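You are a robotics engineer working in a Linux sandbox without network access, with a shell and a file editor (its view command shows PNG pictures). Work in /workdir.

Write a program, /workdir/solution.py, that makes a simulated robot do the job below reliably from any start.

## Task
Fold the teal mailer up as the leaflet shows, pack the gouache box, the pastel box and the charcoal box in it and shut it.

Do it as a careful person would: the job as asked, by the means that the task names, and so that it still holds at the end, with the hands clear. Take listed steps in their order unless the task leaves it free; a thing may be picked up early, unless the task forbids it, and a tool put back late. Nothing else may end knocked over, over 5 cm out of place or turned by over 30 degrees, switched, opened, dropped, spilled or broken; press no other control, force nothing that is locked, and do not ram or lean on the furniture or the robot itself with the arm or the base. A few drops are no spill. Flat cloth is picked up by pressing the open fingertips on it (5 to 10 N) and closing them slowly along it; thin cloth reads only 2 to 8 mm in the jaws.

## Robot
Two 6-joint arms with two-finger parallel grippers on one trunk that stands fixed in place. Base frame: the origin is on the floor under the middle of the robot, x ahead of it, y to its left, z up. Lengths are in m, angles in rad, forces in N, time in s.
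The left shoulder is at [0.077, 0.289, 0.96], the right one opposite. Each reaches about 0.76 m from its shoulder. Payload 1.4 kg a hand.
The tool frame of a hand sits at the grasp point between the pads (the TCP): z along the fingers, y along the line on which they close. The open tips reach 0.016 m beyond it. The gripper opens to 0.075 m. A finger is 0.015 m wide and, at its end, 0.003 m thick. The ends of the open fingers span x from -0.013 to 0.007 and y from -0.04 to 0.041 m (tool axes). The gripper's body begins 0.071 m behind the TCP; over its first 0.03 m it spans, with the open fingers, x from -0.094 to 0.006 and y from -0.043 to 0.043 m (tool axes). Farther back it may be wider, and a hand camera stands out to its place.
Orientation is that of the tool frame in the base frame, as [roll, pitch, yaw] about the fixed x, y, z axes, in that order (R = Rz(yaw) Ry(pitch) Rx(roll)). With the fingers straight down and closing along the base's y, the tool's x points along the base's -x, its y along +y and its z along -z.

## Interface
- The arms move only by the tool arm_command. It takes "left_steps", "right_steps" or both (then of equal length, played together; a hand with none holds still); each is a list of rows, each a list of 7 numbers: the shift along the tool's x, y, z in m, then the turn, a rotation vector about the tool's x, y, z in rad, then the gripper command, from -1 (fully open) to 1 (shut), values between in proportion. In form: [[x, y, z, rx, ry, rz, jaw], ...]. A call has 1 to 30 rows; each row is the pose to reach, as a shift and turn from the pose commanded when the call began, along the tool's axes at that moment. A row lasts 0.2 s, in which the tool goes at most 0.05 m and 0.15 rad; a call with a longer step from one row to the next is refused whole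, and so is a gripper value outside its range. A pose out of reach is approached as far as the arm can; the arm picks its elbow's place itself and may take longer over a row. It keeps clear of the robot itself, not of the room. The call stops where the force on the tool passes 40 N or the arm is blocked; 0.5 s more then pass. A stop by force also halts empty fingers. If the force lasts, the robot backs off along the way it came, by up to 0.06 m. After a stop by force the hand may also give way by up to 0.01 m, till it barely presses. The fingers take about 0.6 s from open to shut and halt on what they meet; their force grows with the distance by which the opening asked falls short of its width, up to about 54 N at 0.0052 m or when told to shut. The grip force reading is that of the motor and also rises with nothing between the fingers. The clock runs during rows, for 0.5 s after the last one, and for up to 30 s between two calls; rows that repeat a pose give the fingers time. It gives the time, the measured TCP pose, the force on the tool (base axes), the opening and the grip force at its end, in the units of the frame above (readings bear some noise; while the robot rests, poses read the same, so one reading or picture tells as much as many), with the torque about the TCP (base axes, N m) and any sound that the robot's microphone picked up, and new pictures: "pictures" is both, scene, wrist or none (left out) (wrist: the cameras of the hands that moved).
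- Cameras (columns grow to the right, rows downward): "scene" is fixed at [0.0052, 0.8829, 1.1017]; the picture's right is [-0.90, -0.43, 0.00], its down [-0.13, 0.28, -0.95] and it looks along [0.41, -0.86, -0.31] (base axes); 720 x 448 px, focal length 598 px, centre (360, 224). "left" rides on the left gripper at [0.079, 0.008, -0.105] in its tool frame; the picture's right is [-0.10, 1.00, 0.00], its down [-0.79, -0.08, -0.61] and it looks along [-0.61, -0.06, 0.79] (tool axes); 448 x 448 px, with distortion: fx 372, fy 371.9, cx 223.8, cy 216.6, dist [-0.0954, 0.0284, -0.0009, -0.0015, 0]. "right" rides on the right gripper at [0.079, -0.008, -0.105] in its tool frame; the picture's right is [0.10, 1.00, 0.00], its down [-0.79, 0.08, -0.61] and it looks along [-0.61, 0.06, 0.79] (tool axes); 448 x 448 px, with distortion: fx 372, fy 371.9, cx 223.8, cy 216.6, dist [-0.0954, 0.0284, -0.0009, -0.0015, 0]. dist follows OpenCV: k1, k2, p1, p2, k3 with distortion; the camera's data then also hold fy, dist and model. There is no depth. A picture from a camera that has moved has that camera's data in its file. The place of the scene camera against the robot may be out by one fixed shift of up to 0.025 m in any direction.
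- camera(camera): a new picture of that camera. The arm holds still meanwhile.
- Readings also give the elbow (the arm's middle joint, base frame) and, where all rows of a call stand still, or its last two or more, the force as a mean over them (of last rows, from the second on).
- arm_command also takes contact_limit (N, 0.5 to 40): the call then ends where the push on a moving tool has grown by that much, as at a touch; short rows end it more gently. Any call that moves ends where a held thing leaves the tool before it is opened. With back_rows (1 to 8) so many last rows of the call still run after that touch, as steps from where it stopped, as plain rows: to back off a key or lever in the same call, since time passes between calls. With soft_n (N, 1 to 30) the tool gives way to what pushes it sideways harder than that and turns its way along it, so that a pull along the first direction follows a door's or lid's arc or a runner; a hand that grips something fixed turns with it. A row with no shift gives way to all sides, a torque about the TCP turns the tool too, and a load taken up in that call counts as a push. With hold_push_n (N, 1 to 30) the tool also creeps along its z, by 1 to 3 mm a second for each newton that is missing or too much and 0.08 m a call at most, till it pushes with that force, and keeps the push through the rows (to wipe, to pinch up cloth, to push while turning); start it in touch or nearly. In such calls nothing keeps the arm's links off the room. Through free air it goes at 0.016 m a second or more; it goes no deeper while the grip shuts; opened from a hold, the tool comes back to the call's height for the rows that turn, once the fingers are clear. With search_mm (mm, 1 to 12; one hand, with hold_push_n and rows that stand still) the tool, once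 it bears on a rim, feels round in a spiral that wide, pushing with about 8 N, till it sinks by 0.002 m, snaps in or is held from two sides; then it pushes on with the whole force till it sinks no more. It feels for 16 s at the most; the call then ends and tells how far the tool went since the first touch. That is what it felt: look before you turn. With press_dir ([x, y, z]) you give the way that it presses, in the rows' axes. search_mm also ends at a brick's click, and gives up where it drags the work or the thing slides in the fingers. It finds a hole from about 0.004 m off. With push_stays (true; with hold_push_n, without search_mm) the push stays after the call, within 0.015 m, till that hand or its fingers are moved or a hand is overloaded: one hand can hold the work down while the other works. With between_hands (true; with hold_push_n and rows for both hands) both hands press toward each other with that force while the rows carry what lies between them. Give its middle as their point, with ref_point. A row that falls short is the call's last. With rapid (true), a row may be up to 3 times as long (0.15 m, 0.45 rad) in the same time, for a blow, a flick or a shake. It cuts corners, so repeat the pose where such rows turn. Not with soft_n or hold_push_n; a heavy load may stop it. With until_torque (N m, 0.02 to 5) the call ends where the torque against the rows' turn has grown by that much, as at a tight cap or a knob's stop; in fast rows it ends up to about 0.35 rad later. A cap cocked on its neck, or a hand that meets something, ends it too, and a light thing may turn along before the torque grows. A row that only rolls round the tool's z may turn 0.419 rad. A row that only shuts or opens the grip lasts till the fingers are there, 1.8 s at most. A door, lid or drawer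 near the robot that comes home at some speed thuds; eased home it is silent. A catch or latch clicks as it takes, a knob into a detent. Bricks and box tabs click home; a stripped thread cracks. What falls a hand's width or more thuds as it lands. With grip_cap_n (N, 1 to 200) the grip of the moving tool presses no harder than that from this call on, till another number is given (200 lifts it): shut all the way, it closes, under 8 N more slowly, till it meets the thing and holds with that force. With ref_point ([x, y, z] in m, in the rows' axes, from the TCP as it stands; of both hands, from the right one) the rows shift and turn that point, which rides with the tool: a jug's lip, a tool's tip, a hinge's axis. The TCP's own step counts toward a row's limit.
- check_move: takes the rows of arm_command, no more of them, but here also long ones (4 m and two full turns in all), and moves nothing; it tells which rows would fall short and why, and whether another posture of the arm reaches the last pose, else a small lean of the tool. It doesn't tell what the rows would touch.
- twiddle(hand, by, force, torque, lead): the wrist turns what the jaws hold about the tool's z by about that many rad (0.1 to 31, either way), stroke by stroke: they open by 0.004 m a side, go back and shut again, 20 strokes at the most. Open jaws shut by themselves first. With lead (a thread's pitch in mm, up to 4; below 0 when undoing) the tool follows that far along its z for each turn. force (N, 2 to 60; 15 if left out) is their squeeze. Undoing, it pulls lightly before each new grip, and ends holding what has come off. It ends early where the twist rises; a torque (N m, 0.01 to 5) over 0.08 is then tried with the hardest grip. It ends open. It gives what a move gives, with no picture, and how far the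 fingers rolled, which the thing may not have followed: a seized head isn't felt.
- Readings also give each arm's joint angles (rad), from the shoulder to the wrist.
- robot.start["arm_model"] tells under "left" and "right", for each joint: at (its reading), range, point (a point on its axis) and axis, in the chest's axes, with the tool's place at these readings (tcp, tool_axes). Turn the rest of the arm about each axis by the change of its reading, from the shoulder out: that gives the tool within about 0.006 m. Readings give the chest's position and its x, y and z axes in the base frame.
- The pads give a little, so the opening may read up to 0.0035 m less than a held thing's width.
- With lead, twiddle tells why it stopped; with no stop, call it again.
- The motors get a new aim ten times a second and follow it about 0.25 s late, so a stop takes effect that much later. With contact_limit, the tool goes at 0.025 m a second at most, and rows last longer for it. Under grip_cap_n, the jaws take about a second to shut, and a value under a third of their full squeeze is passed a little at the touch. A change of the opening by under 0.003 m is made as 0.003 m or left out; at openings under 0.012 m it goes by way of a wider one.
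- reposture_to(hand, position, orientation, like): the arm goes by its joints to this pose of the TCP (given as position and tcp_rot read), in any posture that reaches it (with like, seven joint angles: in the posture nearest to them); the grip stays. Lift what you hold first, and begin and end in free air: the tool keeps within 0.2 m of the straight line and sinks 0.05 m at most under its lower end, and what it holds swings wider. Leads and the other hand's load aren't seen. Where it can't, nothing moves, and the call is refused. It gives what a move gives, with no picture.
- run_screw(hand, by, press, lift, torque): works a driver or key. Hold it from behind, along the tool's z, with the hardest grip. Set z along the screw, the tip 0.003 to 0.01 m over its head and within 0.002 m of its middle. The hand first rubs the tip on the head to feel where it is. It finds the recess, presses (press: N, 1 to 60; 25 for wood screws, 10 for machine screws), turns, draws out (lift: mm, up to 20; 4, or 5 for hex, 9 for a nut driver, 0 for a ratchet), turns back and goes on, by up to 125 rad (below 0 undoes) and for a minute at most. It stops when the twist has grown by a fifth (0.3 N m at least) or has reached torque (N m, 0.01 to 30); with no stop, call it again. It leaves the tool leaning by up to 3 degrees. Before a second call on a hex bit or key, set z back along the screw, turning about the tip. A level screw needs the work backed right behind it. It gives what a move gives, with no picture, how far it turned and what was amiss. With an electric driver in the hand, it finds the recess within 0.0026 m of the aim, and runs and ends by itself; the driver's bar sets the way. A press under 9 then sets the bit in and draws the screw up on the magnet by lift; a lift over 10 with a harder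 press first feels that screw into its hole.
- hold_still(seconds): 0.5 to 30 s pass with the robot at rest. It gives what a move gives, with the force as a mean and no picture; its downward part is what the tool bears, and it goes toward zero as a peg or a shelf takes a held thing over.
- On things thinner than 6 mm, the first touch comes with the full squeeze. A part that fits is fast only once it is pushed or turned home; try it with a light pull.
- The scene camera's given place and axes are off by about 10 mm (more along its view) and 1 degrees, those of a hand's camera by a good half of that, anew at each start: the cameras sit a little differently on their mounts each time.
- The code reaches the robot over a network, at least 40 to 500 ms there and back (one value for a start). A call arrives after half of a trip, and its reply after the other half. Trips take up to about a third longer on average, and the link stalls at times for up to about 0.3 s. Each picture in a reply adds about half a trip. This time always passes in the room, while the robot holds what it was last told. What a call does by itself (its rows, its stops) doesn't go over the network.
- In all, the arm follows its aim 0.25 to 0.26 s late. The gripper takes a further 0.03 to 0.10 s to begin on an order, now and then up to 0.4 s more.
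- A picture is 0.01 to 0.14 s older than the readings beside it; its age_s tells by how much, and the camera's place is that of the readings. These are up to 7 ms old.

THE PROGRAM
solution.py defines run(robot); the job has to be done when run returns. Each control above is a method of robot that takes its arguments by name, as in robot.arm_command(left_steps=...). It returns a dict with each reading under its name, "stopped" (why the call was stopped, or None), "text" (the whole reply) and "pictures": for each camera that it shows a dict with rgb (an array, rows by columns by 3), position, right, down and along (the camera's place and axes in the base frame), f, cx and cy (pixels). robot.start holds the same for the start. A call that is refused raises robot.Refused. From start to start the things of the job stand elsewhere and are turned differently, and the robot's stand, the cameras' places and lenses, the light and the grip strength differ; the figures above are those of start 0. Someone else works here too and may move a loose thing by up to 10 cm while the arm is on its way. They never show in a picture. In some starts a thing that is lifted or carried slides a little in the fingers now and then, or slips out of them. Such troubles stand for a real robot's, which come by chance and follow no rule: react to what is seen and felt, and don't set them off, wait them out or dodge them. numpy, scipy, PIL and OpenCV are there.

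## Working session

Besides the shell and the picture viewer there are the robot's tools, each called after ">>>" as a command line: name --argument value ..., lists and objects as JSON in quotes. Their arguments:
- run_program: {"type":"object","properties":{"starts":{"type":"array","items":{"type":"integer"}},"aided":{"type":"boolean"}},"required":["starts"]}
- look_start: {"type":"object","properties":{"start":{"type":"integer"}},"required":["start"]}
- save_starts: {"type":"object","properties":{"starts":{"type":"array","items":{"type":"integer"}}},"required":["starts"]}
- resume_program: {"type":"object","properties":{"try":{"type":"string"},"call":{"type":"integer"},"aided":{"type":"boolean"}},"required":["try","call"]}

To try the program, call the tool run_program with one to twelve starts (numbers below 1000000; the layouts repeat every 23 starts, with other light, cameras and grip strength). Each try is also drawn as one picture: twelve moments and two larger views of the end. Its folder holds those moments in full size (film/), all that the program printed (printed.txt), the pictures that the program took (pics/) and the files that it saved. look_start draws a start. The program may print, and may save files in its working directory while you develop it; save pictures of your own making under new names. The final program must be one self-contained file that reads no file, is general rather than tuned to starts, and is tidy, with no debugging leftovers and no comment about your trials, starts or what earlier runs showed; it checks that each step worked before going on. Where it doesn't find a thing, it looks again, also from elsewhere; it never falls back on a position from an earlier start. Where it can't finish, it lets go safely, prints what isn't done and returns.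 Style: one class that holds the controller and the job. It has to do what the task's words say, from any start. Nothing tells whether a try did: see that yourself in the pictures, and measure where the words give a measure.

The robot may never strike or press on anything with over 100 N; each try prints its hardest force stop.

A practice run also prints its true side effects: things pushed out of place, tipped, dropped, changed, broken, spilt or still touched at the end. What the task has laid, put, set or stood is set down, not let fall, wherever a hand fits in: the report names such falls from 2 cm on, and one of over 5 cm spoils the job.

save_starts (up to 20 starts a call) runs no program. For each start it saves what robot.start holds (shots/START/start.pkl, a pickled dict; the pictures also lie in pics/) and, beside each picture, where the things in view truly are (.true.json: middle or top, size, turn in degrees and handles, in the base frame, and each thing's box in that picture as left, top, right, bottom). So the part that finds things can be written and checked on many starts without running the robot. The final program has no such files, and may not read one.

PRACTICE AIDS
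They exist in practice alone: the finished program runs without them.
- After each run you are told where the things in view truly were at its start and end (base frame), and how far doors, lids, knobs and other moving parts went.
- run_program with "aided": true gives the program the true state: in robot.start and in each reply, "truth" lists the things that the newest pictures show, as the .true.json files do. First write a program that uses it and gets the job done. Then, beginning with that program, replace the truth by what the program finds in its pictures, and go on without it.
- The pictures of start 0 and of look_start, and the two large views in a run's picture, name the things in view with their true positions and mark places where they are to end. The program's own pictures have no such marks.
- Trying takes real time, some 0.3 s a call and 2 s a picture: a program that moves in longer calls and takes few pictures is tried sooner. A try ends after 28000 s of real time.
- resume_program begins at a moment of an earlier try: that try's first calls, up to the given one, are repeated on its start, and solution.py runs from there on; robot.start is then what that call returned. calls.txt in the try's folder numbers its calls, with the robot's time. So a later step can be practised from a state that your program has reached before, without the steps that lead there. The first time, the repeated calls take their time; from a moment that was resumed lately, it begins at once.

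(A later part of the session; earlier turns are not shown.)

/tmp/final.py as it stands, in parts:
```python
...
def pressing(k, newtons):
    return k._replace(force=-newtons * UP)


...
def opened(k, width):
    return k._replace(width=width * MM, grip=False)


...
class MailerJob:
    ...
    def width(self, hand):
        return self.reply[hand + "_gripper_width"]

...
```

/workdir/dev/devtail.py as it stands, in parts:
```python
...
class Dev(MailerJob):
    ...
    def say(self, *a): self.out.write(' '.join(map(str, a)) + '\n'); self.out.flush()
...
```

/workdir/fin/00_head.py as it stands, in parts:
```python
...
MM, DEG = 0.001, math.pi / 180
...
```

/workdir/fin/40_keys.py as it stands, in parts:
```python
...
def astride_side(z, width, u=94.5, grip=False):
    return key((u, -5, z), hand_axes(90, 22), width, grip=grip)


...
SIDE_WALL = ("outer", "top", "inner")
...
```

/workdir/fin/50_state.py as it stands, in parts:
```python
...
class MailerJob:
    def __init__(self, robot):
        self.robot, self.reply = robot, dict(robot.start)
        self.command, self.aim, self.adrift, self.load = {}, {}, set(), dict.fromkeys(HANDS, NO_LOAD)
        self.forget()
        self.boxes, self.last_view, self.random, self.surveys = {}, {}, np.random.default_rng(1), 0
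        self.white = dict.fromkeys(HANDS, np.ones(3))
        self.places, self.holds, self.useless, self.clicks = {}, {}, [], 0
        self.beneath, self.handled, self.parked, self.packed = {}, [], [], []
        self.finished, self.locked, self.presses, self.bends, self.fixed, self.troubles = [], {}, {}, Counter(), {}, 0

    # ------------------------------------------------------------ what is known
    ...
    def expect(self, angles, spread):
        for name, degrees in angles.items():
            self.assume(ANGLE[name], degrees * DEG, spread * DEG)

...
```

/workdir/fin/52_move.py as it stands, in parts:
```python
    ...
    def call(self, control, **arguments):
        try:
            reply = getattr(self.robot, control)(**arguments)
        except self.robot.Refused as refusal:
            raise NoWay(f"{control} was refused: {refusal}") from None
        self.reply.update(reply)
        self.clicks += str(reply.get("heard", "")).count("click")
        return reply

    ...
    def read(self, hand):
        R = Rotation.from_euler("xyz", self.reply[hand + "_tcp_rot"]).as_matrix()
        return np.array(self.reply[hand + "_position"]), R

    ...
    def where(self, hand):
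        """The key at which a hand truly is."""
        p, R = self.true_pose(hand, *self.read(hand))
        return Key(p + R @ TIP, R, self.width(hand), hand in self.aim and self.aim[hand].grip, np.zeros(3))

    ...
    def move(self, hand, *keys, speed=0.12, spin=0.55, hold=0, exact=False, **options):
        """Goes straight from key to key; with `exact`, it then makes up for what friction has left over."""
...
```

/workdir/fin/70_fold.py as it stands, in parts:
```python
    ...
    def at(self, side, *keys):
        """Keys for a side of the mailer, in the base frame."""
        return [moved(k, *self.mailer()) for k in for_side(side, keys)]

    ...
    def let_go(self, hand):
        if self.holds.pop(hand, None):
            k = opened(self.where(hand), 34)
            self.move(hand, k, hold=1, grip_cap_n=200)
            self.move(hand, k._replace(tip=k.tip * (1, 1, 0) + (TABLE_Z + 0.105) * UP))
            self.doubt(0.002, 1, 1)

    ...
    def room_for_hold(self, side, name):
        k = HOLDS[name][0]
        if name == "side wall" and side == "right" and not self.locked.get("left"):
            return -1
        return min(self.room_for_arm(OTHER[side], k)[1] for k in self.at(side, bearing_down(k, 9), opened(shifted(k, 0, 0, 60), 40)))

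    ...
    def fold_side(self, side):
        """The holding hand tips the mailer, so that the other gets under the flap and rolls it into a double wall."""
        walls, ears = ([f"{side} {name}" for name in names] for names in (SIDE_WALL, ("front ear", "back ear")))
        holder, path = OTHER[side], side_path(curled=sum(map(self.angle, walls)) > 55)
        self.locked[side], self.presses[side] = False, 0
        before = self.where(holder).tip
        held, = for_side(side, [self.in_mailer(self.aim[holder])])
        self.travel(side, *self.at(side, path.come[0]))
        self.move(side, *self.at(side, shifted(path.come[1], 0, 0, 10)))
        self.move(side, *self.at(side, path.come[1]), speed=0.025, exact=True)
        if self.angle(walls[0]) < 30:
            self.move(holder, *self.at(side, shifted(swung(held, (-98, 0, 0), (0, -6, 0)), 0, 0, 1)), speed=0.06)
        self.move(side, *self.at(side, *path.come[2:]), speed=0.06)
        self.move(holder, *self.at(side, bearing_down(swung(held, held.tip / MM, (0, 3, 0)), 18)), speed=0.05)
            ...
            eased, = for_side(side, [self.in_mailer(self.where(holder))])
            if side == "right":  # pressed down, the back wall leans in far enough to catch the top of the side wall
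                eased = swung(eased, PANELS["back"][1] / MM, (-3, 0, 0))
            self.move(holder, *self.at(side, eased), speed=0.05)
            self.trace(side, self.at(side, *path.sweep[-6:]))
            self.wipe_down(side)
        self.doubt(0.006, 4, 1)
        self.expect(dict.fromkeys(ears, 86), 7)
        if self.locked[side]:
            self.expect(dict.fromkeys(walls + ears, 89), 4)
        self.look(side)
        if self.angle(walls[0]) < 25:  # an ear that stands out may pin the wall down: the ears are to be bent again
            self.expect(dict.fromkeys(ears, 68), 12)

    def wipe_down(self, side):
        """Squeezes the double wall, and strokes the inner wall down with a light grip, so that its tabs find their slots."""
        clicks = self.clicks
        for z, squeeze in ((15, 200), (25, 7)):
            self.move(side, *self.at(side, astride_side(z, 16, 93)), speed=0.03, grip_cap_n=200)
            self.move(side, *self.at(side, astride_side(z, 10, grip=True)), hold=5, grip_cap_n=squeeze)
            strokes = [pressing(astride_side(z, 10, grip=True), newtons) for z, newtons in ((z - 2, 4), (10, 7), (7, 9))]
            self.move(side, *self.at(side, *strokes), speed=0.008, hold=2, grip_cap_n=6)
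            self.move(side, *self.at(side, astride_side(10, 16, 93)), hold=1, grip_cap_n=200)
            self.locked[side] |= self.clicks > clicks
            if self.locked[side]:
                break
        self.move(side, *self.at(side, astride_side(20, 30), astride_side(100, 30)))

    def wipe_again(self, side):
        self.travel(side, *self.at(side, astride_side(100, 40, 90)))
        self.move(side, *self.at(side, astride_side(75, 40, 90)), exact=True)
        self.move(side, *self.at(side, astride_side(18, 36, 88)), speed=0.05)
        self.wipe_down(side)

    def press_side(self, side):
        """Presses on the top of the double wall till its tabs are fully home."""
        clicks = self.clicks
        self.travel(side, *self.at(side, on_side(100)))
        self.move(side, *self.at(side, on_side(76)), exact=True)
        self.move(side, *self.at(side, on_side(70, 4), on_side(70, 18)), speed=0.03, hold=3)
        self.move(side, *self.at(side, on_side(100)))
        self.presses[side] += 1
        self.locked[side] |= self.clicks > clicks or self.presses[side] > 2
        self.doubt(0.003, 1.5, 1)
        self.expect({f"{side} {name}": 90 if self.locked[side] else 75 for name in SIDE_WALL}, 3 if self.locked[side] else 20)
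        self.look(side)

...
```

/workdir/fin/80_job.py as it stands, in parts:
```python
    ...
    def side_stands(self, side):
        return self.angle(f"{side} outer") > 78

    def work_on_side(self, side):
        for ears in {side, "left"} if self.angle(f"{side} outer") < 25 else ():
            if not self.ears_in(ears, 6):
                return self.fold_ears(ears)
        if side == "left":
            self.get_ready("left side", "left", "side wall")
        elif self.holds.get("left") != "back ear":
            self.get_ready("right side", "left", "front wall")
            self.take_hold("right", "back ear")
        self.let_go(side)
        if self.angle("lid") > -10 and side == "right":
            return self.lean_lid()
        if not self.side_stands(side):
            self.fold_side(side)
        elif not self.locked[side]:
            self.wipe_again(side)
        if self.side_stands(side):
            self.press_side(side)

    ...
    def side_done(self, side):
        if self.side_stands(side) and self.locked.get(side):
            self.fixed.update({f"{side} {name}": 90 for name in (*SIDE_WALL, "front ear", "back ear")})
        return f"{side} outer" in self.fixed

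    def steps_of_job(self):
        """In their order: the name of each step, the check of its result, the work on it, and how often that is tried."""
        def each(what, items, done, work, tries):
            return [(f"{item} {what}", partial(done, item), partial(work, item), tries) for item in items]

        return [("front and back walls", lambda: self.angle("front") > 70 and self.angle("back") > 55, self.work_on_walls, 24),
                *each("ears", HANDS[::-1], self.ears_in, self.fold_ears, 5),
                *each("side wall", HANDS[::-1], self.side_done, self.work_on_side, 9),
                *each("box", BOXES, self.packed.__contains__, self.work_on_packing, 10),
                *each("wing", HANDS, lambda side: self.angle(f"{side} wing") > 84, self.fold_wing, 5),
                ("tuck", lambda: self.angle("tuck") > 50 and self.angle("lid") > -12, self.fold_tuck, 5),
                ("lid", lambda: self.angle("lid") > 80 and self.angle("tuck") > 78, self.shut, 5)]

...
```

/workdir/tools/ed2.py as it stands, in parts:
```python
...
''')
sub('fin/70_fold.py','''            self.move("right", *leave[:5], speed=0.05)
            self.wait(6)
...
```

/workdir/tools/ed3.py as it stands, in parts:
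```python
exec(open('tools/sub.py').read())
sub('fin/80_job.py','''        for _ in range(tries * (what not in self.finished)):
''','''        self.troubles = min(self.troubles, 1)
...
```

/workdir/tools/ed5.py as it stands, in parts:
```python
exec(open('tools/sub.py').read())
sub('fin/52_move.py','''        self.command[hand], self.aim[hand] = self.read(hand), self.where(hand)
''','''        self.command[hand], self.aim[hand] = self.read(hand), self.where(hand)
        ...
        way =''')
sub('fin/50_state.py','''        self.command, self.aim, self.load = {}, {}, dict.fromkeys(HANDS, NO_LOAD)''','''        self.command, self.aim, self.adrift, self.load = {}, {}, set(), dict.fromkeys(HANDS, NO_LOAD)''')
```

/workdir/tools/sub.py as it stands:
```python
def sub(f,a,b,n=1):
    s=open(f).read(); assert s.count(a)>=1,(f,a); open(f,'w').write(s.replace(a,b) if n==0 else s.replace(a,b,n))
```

```bash
cd /workdir && python3 - <<'EOF'
exec(open('tools/sub.py').read())
sub('fin/50_state.py', """        self.places, self.holds, self.useless, self.clicks = {}, {}, [], 0
""", """        self.places, self.holds, self.useless = {}, {}, []
""")
sub('fin/50_state.py', """        self.finished, self.locked, self.presses, self.bends, self.fixed, self.troubles = [], {}, {}, Counter(), {}, 0
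""", """        self.side_in_work, self.locked, self.presses, self.bends, self.fixed = None, set(), Counter(), Counter(), {}
        self.finished, self.troubles = [], 0
""")
sub('fin/52_move.py', """        self.clicks += str(reply.get("heard", "")).count("click")
""", """        if "click" in str(reply.get("heard")):
            self.locked.add(self.side_in_work)
""")
sub('fin/70_fold.py', """side == "right" and not self.locked.get("left"):""", """side == "right" and "left outer" not in self.fixed:""")
sub('fin/70_fold.py', """        self.locked[side], self.presses[side] = False, 0
""", """        self.locked.discard(side)
        self.presses[side] = 0
""")
sub('fin/70_fold.py', """        if self.locked[side]:
            self.expect(dict.fromkeys(walls + ears, 89), 4)""", """        if side in self.locked:
            self.expect(dict.fromkeys(walls + ears, 89), 4)""")
s=open('fin/70_fold.py').read()
a=s.index("    def wipe_down(self"); b=s.index("    def wipe_again(self")
s=s[:a]+'''    def grip_lightly(self, hand, k):
        """The jaws stick under small changes of their force, so a light grip is reached by way of the hardest."""
        for _ in range(3):
            self.move(hand, k, hold=7, grip_cap_n=200)
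            self.move(hand, k, hold=2, grip_cap_n=6)
            if self.reply[hand + "_grasp_force"] < 15:
                return

    def wipe_down(self, side):
        """Squeezes the double wall, and strokes its inner wall down with a light grip, till the tabs click home."""
        for z in (15, 22, 15):
            self.move(side, *self.at(side, astride_side(z, 16, 93)), speed=0.03, grip_cap_n=200)
            self.grip_lightly(side, *self.at(side, astride_side(z, 10, grip=True)))
            strokes = [pressing(astride_side(z, 10, grip=True), newtons) for z, newtons in ((z - 2, 4), (10, 7), (7, 9))]
            self.move(side, *self.at(side, *strokes), speed=0.008, hold=2)
            self.move(side, *self.at(side, astride_side(10, 10, grip=True)))
            self.move(side, *self.at(side, astride_side(10, 16, 93)), hold=1, grip_cap_n=200)
            if side in self.locked:
                break
        self.move(side, *self.at(side, astride_side(20, 30), astride_side(100, 30)))

'''+s[b:]
open('fin/70_fold.py','w').write(s)
sub('fin/70_fold.py', """        clicks = self.clicks
""", "")
sub('fin/70_fold.py', """        self.locked[side] |= self.clicks > clicks or self.presses[side] > 2
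""", "")
sub('fin/70_fold.py', """        self.expect({f"{side} {name}": 90 if self.locked[side] else 75 for name in SIDE_WALL}, 3 if self.locked[side] else 20)
""", """        degrees, spread = (90, 3) if side in self.locked else (70, 25)
        self.expect({f"{side} {name}": degrees for name in SIDE_WALL}, spread)
""")
sub('fin/80_job.py', "        elif not self.locked[side]:", "        elif side not in self.locked:")
sub('fin/80_job.py', """        if self.side_stands(side) and self.locked.get(side):
""", """        \"\"\"A side wall is done when it stands after a press and its tabs have clicked, or after many presses.\"\"\"
        if self.side_stands(side) and self.presses[side] > (0 if side in self.locked else 4):
""")
sub('fin/80_job.py', """    def work_on_side(self, side):
""", """    def work_on_side(self, side):
        self.side_in_work = side
""")
sub('fin/80_job.py', "self.side_done, self.work_on_side, 9)", "self.side_done, self.work_on_side, 12)")
sub('fin/70_fold.py', """            k = opened(self.where(hand), 34)
""", """            if self.aim[hand].force.any():
                self.move(hand, self.where(hand))
            k = opened(self.where(hand), 34)
""")
EOF
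grep -n "def wipe_down" -A14 fin_bak12/70_fold.py | sed -n 5,9p
```

```text
203-            self.move(side, *self.at(side, astride_side(z, 16, 93)), speed=0.03, grip_cap_n=200)
204-            self.move(side, *self.at(side, astride_side(z, 10, grip=True)), hold=5, grip_cap_n=squeeze)
205-            strokes = [pressing(astride_side(z, 10, grip=True), newtons) for z, newtons in ((z - 2, 4), (10, 7), (7, 9))]
206-            self.move(side, *self.at(side, *strokes), speed=0.008, hold=2, grip_cap_n=6)
207-            self.move(side, *self.at(side, astride_side(10, 16, 93)), hold=1, grip_cap_n=200)
```

```bash
cd /workdir && cat >> dev/devtail.py <<'EOF'
def _grip_lightly(self, hand, k):
    n = self.calls; MailerJob.grip_lightly(self, hand, k); self.say(f'      light {self.calls - n} w{self.width(hand) / MM:.1f} g{self.reply[hand + "_grasp_force"]}')
Dev.grip_lightly = _grip_lightly
EOF
./go2 False "c.locked=set(); c.presses=Counter(right=1); c.fixed={}; c.finished.remove('right side wall'); c.finished += [w for w, *_ in c.steps_of_job()[5:]]; c.expect({'right '+n: 70 for n in SIDE_WALL}, 25); c.look('right'); c.do()" 087_start999:512
```

```text
087_start999:512 -> 917
```

```bash
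cd /workdir && ls && wc -l solution.py fin/* && tail -30 solution.py
```

```text
__pycache__
ck
dev
fin
fin_bak10
fin_bak11
fin_bak12
fin_bak6
fin_bak7
fin_bak8
fin_bak9
go
go2
mk
mk2
mkfinal
pics
runs
shots
solution.py
src
start0
tools
view
  2680 solution.py
    82 fin/00_head.py
   171 fin/10_arm.py
   134 fin/20_card.py
   138 fin/30_view.py
    74 fin/32_things.py
   238 fin/40_keys.py
    79 fin/42_push.py
   100 fin/50_state.py
   211 fin/52_move.py
    69 fin/54_see.py
    63 fin/55_fit.py
    62 fin/55_search.py
    81 fin/56_survey.py
    92 fin/57_room.py
    74 fin/58_look.py
    51 fin/60_plan.py
   106 fin/62_shift.py
   285 fin/64_boxes.py
   286 fin/70_fold.py
   138 fin/80_job.py
  5214 total
def traced(name):
    inner = getattr(Dev, name)
    def outer(self, *a, **kw):
        self.step = name + ' ' + ' '.join(str(x) for x in a if isinstance(x, (str, bool, int))); self.say(' ', self.step); return inner(self, *a, **kw)
    setattr(Dev, name, outer)
for _n in 'push carry pinch_up raise_walls take_hold fold_ears lean_lid fold_side wipe_again press_side fold_wing fold_tuck shut move_box draw_near survey'.split(): traced(_n)
def run(robot):
    c = Dev(robot)
    try: exp(c)
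    except Exception: c.say(traceback.format_exc()[-900:])
    if c.truth: c.say('END', ' '.join(f'{SHORT[n]}={a:.0f}' for n, a in c.true_angles().items()))
    c.say('calls', c.calls, 'robot time', c.reply['time'], 'real', round(time.time() - c.t0), 'done:', c.finished[-1:]); c.save()
def _has_box(self, name):
    r = MailerJob.has_box(self, name); k = self.where('right')
    if not r: self.say(f'      has_box w{k.width / MM:.1f} g{self.reply["right_grasp_force"]} tip', (k.tip / MM).round(), 'lag', ((self.aim['right'].tip - k.tip) / MM).round(), 'F', self.reply['right_ft_force'])
    return r
Dev.has_box = _has_box
def _anchor(self, hand):
    def off(): return f'{np.linalg.norm(self.command[hand][0] - self.read(hand)[0]) / MM:.0f}/{1000 * np.linalg.norm(turn_vector(self.command[hand][1].T @ self.read(hand)[1])):.0f}'
    a, t, o = off(), self.reply['time'], self.read(OTHER[hand])[0]; MailerJob.anchor(self, hand)
    self.say(f'      anchor {hand[0]} {a} -> {off()} {self.reply["time"] - t:.1f}s other {np.linalg.norm(o - self.read(OTHER[hand])[0]) / MM:.0f}', 'REFUSED' * (hand in self.adrift))
Dev.anchor = _anchor
def _grip_lightly(self, hand, k):
    n = self.calls; MailerJob.grip_lightly(self, hand, k); self.say(f'      light {self.calls - n} w{self.width(hand) / MM:.1f} g{self.reply[hand + "_grasp_force"]}')
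Dev.grip_lightly = _grip_lightly
def exp(c):
    now = c.robot.start['time']
    def when(run, call): return abs(pickle.loads(pickle.load(open(glob.glob(f'/workdir/runs/{run}')[0] + '/log.pkl', 'rb'))['marks'][call])['reply']['time'] - now)
    c.restore(*min([('087_start999', 512),], key=lambda p: when(*p))); c.TRUST = False
    c.locked=set(); c.presses=Counter(right=1); c.fixed={}; c.finished.remove('right side wall'); c.finished += [w for w, *_ in c.steps_of_job()[5:]]; c.expect({'right '+n: 70 for n in SIDE_WALL}, 25); c.look('right'); c.do()
```

>>> resume_program --try "087_start999" --call 917 --aided true

```text
start 999: the program ran to its end; ended at 2010 s after 1099 calls; force stops 2, the hardest at 40 N; side effects: none; picture: runs/094_start999/film.png
truly, at the start (base frame, m): teal mailer middle [0.301, 0.126, 0.742], turned -23.0 degrees; gouache box middle [0.662, -0.036, 0.748], turned 129.0 degrees; teal mailer inside top [0.302, 0.13, 0.743], turned -23.0 degrees; pastel box middle [0.489, -0.151, 0.748], turned 118.0 degrees; charcoal box middle [0.578, -0.074, 0.748], turned -34.0 degrees; teal mailer back wall middle [0.336, 0.211, 0.742], turned to 0.0 degrees (shut 90.0, open 0.0); teal mailer lid middle [0.371, 0.295, 0.742], turned to -0.0 degrees (shut 90.0, open 0.0); teal mailer right back ear middle [0.448, 0.163, 0.742], turned to -0.0 degrees (shut 90.0, open 0.0); teal mailer left back ear middle [0.224, 0.257, 0.742], turned to -0.0 degrees (shut 90.0, open 0.0); teal mailer right lid wing middle [0.475, 0.252, 0.742], turned to -0.0 degrees (shut 90.0, open 0.0); teal mailer right outer wall middle [0.422, 0.075, 0.742], turned to 0.0 degrees (shut 90.0, open 0.0); teal mailer left lid wing middle [0.268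, 0.339, 0.742], turned to -0.0 degrees (shut 90.0, open 0.0); teal mailer left outer wall middle [0.179, 0.177, 0.742], turned to 0.0 degrees (shut 90.0, open 0.0); teal mailer front wall middle [0.265, 0.041, 0.742], turned to -0.0 degrees (shut 90.0, open 0.0); teal mailer right wall top middle [0.456, 0.061, 0.742], turned to -0.0 degrees (shut 90.0, open 0.0); teal mailer tuck flap middle [0.405, 0.376, 0.742], turned to 0.0 degrees (shut 90.0, open 0.0)
truly, at the end (base frame, m): teal mailer middle [0.426, 0.0, 0.741], turned -95.0 degrees; gouache box middle [0.582, -0.311, 0.765], turned 133.0 degrees; teal mailer inside top [0.43, 0.0, 0.743], turned -95.0 degrees; pastel box middle [0.579, -0.309, 0.748], turned 134.0 degrees; charcoal box middle [0.649, -0.182, 0.748], turned 31.0 degrees; teal mailer right inner wall middle [0.417, -0.117, 0.82], turned to 80.1 degrees (shut 90.0, open 0.0); teal mailer right wall top middle [0.415, -0.141, 0.797], turned to 9.9 degrees (shut 90.0, open 0.0); teal mailer left inner wall middle [0.443, 0.205, 0.743], turned to 1.0 degrees (shut 90.0, open 0.0); teal mailer left front ear middle [0.401, 0.099, 0.774], turned to 87.7 degrees (shut 90.0, open 0.0); teal mailer right front ear middle [0.386, -0.092, 0.774], turned to 89.2 degrees (shut 90.0, open 0.0); teal mailer right outer wall middle [0.417, -0.118, 0.768], turned to 51.5 degrees (shut 90.0, open 0.0); teal mailer left wall top middle [0.44, 0.169, 0.742], turned to 0.9 degrees (shut 90.0, open 0.0); teal mailer right lid wing middle [0.513, -0.119, 0.859], turned to -0.6 degrees (shut 90.0, open 0.0); teal mailer left outer wall middle [0.437, 0.132, 0.742], turned to 0.2 degrees (shut 90.0, open 0.0); teal mailer right back ear middle [0.457, -0.098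, 0.778], turned to 89.3 degrees (shut 90.0, open 0.0); teal mailer left lid wing middle [0.53, 0.104, 0.86], turned to 0.0 degrees (shut 90.0, open 0.0)
truly, parts that move: teal mailer back wall turns from 90 (shut) to 0 (open) degrees: 0 at the start, 0 to 92.3 on the way, 80.5 at the end; teal mailer lid turns from 90 (shut) to 0 (open) degrees: -0 at the start, -19.9 to -0 on the way, -16.5 at the end; teal mailer right back ear turns from 90 (shut) to 0 (open) degrees: -0 at the start, -0 to 125.6 on the way, 89.3 at the end; teal mailer left back ear turns from 90 (shut) to 0 (open) degrees: -0 at the start, -0 to 103 on the way, 94.1 at the end; teal mailer right lid wing turns from 90 (shut) to 0 (open) degrees: -0 at the start, -2.1 to -0 on the way, -0.6 at the end; teal mailer right outer wall turns from 90 (shut) to 0 (open) degrees: 0 at the start, 0 to 90.5 on the way, 51.5 at the end; teal mailer left lid wing turns from 90 (shut) to 0 (open) degrees: -0 at the start, -0 to 0.1 on the way, 0 at the end; teal mailer left outer wall turns from 90 (shut) to 0 (open) degrees: 0 at the start, -0.2 to 5.2 on the way, 0.2 at the end
```

```bash
cd /workdir && cat runs/094_start999/log.txt | cut -c1-220 | head -150
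```

```text
   look 0 r2 m0.50 c0.94 @432,55,-87 err 5,1,-0 F=85 T=11 lbe=91(93) ro=14 rt=46(52) ri=54(46) rfe=72(74) rbe=92
#517
  fold_ears right
  take_hold right front wall
      anchor l 3/6 -> 3/6 0.8s other 0 
   glance #2 n108 m0.21 c0.90
   look 1 r3 m0.41 c0.92 @457,64,-83 err 2,2,2 B=75 rt=45(52) ri=52(44) rfe=90(93)
#545
  take_hold left front wall
   glance #6 n83 m0.40 c0.95
  carry right 12
 ~0.08 ~0.04 ~0.02   look 2 l2 m0.63 c0.97 @385,-4,-92 err 8,-0,1 F=90 rt=45(53) ri=52(45) BAD
  take_hold left front wall
  take_hold right back ear
  fold_side right
      light 2 w33.8 g9.5
      light 2 w29.2 g9.0
      light 2 w25.0 g10.4
   JUMP teal mailer 616 [-24. -32.  -3.]
   look 3 r2 m0.56 c0.93 @392,9,-93 err 6,1,-0 B=89 lbe=96(91) ro=43 rt=29(43) ri=69(54) rbe=92(86) BAD
#621
  fold_side right
   stop 635 row 2 (right hand): the held thing left the tool
      light 2 w9.0 g7.4
      light 2 w8.9 g10.0
      light 2 w8.9 g10.1
      anchor r 4/7 -> 3/7 1.5s other 0 
   look 4 r3 m0.58 c0.94 @407,12,-92 err 6,-0,0 tilt1 lbe=97(92) ro=52 rt=20(50) ri=75(46) rbe=89(83) BAD
#666
  fold_side right
   stop 680 row 2 (right hand): the held thing left the tool
      light 2 w9.1 g7.4
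      light 2 w8.9 g10.2
      light 2 w9.0 g9.7
      anchor r 3/8 -> 3/3 1.3s other 0 
   look 5 r2 m0.58 c0.93 @418,9,-91 err 7,-0,-1 tilt1 rt=20(38) ri=76(59) BAD
#709
  fold_side right
      light 2 w34.0 g9.1
   stop 731 row 8 (right hand): the force on the tool passed its limit at 40 N (the readings are from 
!! right side wall: the right hand was stopped: stopped in row 8 (right hand): the force on the tool passed its limit at 40 N (the readings are from after the stop); the commanded pose is now the measured one
   JUMP teal mailer 735 [-26.  -8.  42.]
      anchor l 4/18 -> 3/11 0.9s other 0 
      anchor r 8/26 -> 5/14 0.8s other 1 
   JUMP teal mailer 739 [-18. -14. -43.]
   look 6 r3 m0.59 c0.95 @388,-13,-87 err 6,1,-0 F=84 B=78 lfe=88(92) rt=11(39) ri=79(52) BAD
#746
  take_hold left front wall
   glance #23 n92 m0.40 c0.96
  carry right 12
 ~0.06 ~0.03   look 7 l2 m0.58 c0.94 @387,-6,-92 err 7,-1,1 F=90 B=75(77) rt=11(36) ri=78(52) BAD
  take_hold left front wall
  take_hold right back ear
  fold_side right
      light 2 w38.6 g9.1
      light 2 w32.8 g8.9
      light 2 w25.3 g10.4
   JUMP teal mailer 808 [ -8. -28.  -1.]
   stop 808 row 2 (right hand): the held thing left the tool
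      anchor r 4/14 -> 2/8 1.5s other 0 
   look 8 r3 m0.48 c0.93 @397,1,-90 err 4,2,0 tilt1 B=89 lbe=92(98) rt=11(22) ri=80(70)
#819
  fold_side right
   stop 833 row 2 (right hand): the held thing left the tool
      light 2 w9.0 g10.5
      light 2 w8.9 g10.5
      light 2 w9.0 g10.1
      anchor r 4/6 -> 2/7 1.5s other 0 
   look 9 r2 m0.49 c0.93 @406,-2,-90 err 4,-1,0 tilt1 rt=20(28) ri=80(72)
#862
  fold_side right
   stop 876 row 2 (right hand): the held thing left the tool
      light 2 w9.0 g10.7
      light 2 w8.9 g10.3
      light 2 w9.0 g9.9
      anchor r 4/7 -> 3/7 1.6s other 0 
   look 10 r3 m0.50 c0.93 @414,-3,-90 err 4,-1,0 tilt1 rt=20(27) ri=80(72)
#907
  fold_side right
      light 2 w42.8 g8.8
   JUMP teal mailer 934 [-10. -25.  -2.]
   stop 934 row 3 (right hand): the held thing left the tool
      light 3 w14.3 g6.9
      light 2 w9.0 g10.3
      anchor r 4/14 -> 2/4 1.5s other 0 
   look 11 r4 m0.54 c0.94 @420,-7,-90 err 6,1,0 lbe=96 rt=19(43) ri=80(58) BAD
#955
  fold_side right
   stop 970 row 2 (right hand): the held thing left the tool
   stop 975 row 2 (right hand): the held thing left the tool
      light 2 w9.0 g10.2
      light 2 w8.9 g10.1
      light 2 w8.9 g9.7
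      anchor r 3/5 -> 3/5 1.6s other 0 
   look 12 r3 m0.43 c0.94 @427,-6,-91 err 5,2,0 tilt1 rt=20(27) ri=80(75)
#1002
  fold_side right
   stop 1016 row 2 (right hand): the held thing left the tool
   stop 1021 row 1 (right hand): the force on the tool passed its limit at 40 N (the readings are from 
!! right side wall: the right hand was stopped: stopped in row 1 (right hand): the force on the tool passed its limit at 40 N (the readings are from after the stop); the commanded pose is now the measured one
   JUMP teal mailer 1025 [-22.  -8.  56.]
      anchor l 4/7 -> 4/7 0.8s other 0 
      anchor r 10/31 -> 6/20 0.9s other 1 
   JUMP teal mailer 1029 [ -3.   6. -59.]
   look 13 r2 m0.58 c0.93 @426,-2,-92 err 8,1,-0 B=80 rt=10(29) ri=80(62) BAD
#1036
  take_hold left front wall
   glance #46 n86 m0.48 c0.97
  take_hold right back ear
  fold_side right
      light 2 w40.2 g10.1
      light 2 w33.8 g9.2
      light 2 w27.4 g7.0
   JUMP teal mailer 1088 [-19. -30.  -2.]
   look 14 r4 m0.61 c0.93 @433,2,-94 err 7,2,1 B=89 rt=10(42) ri=80(50) BAD
!! right side wall: it does not come right; not done: right side wall, left side wall
END F=89 B=80 L=-16 T=12 lo=0 lt=1 li=1 lfe=88 lbe=94 lw=0 ro=52 rt=10 ri=80 rfe=89 rbe=89 rw=-1
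calls 1101 robot time 2009.9 real 881 done: ['lid']
```

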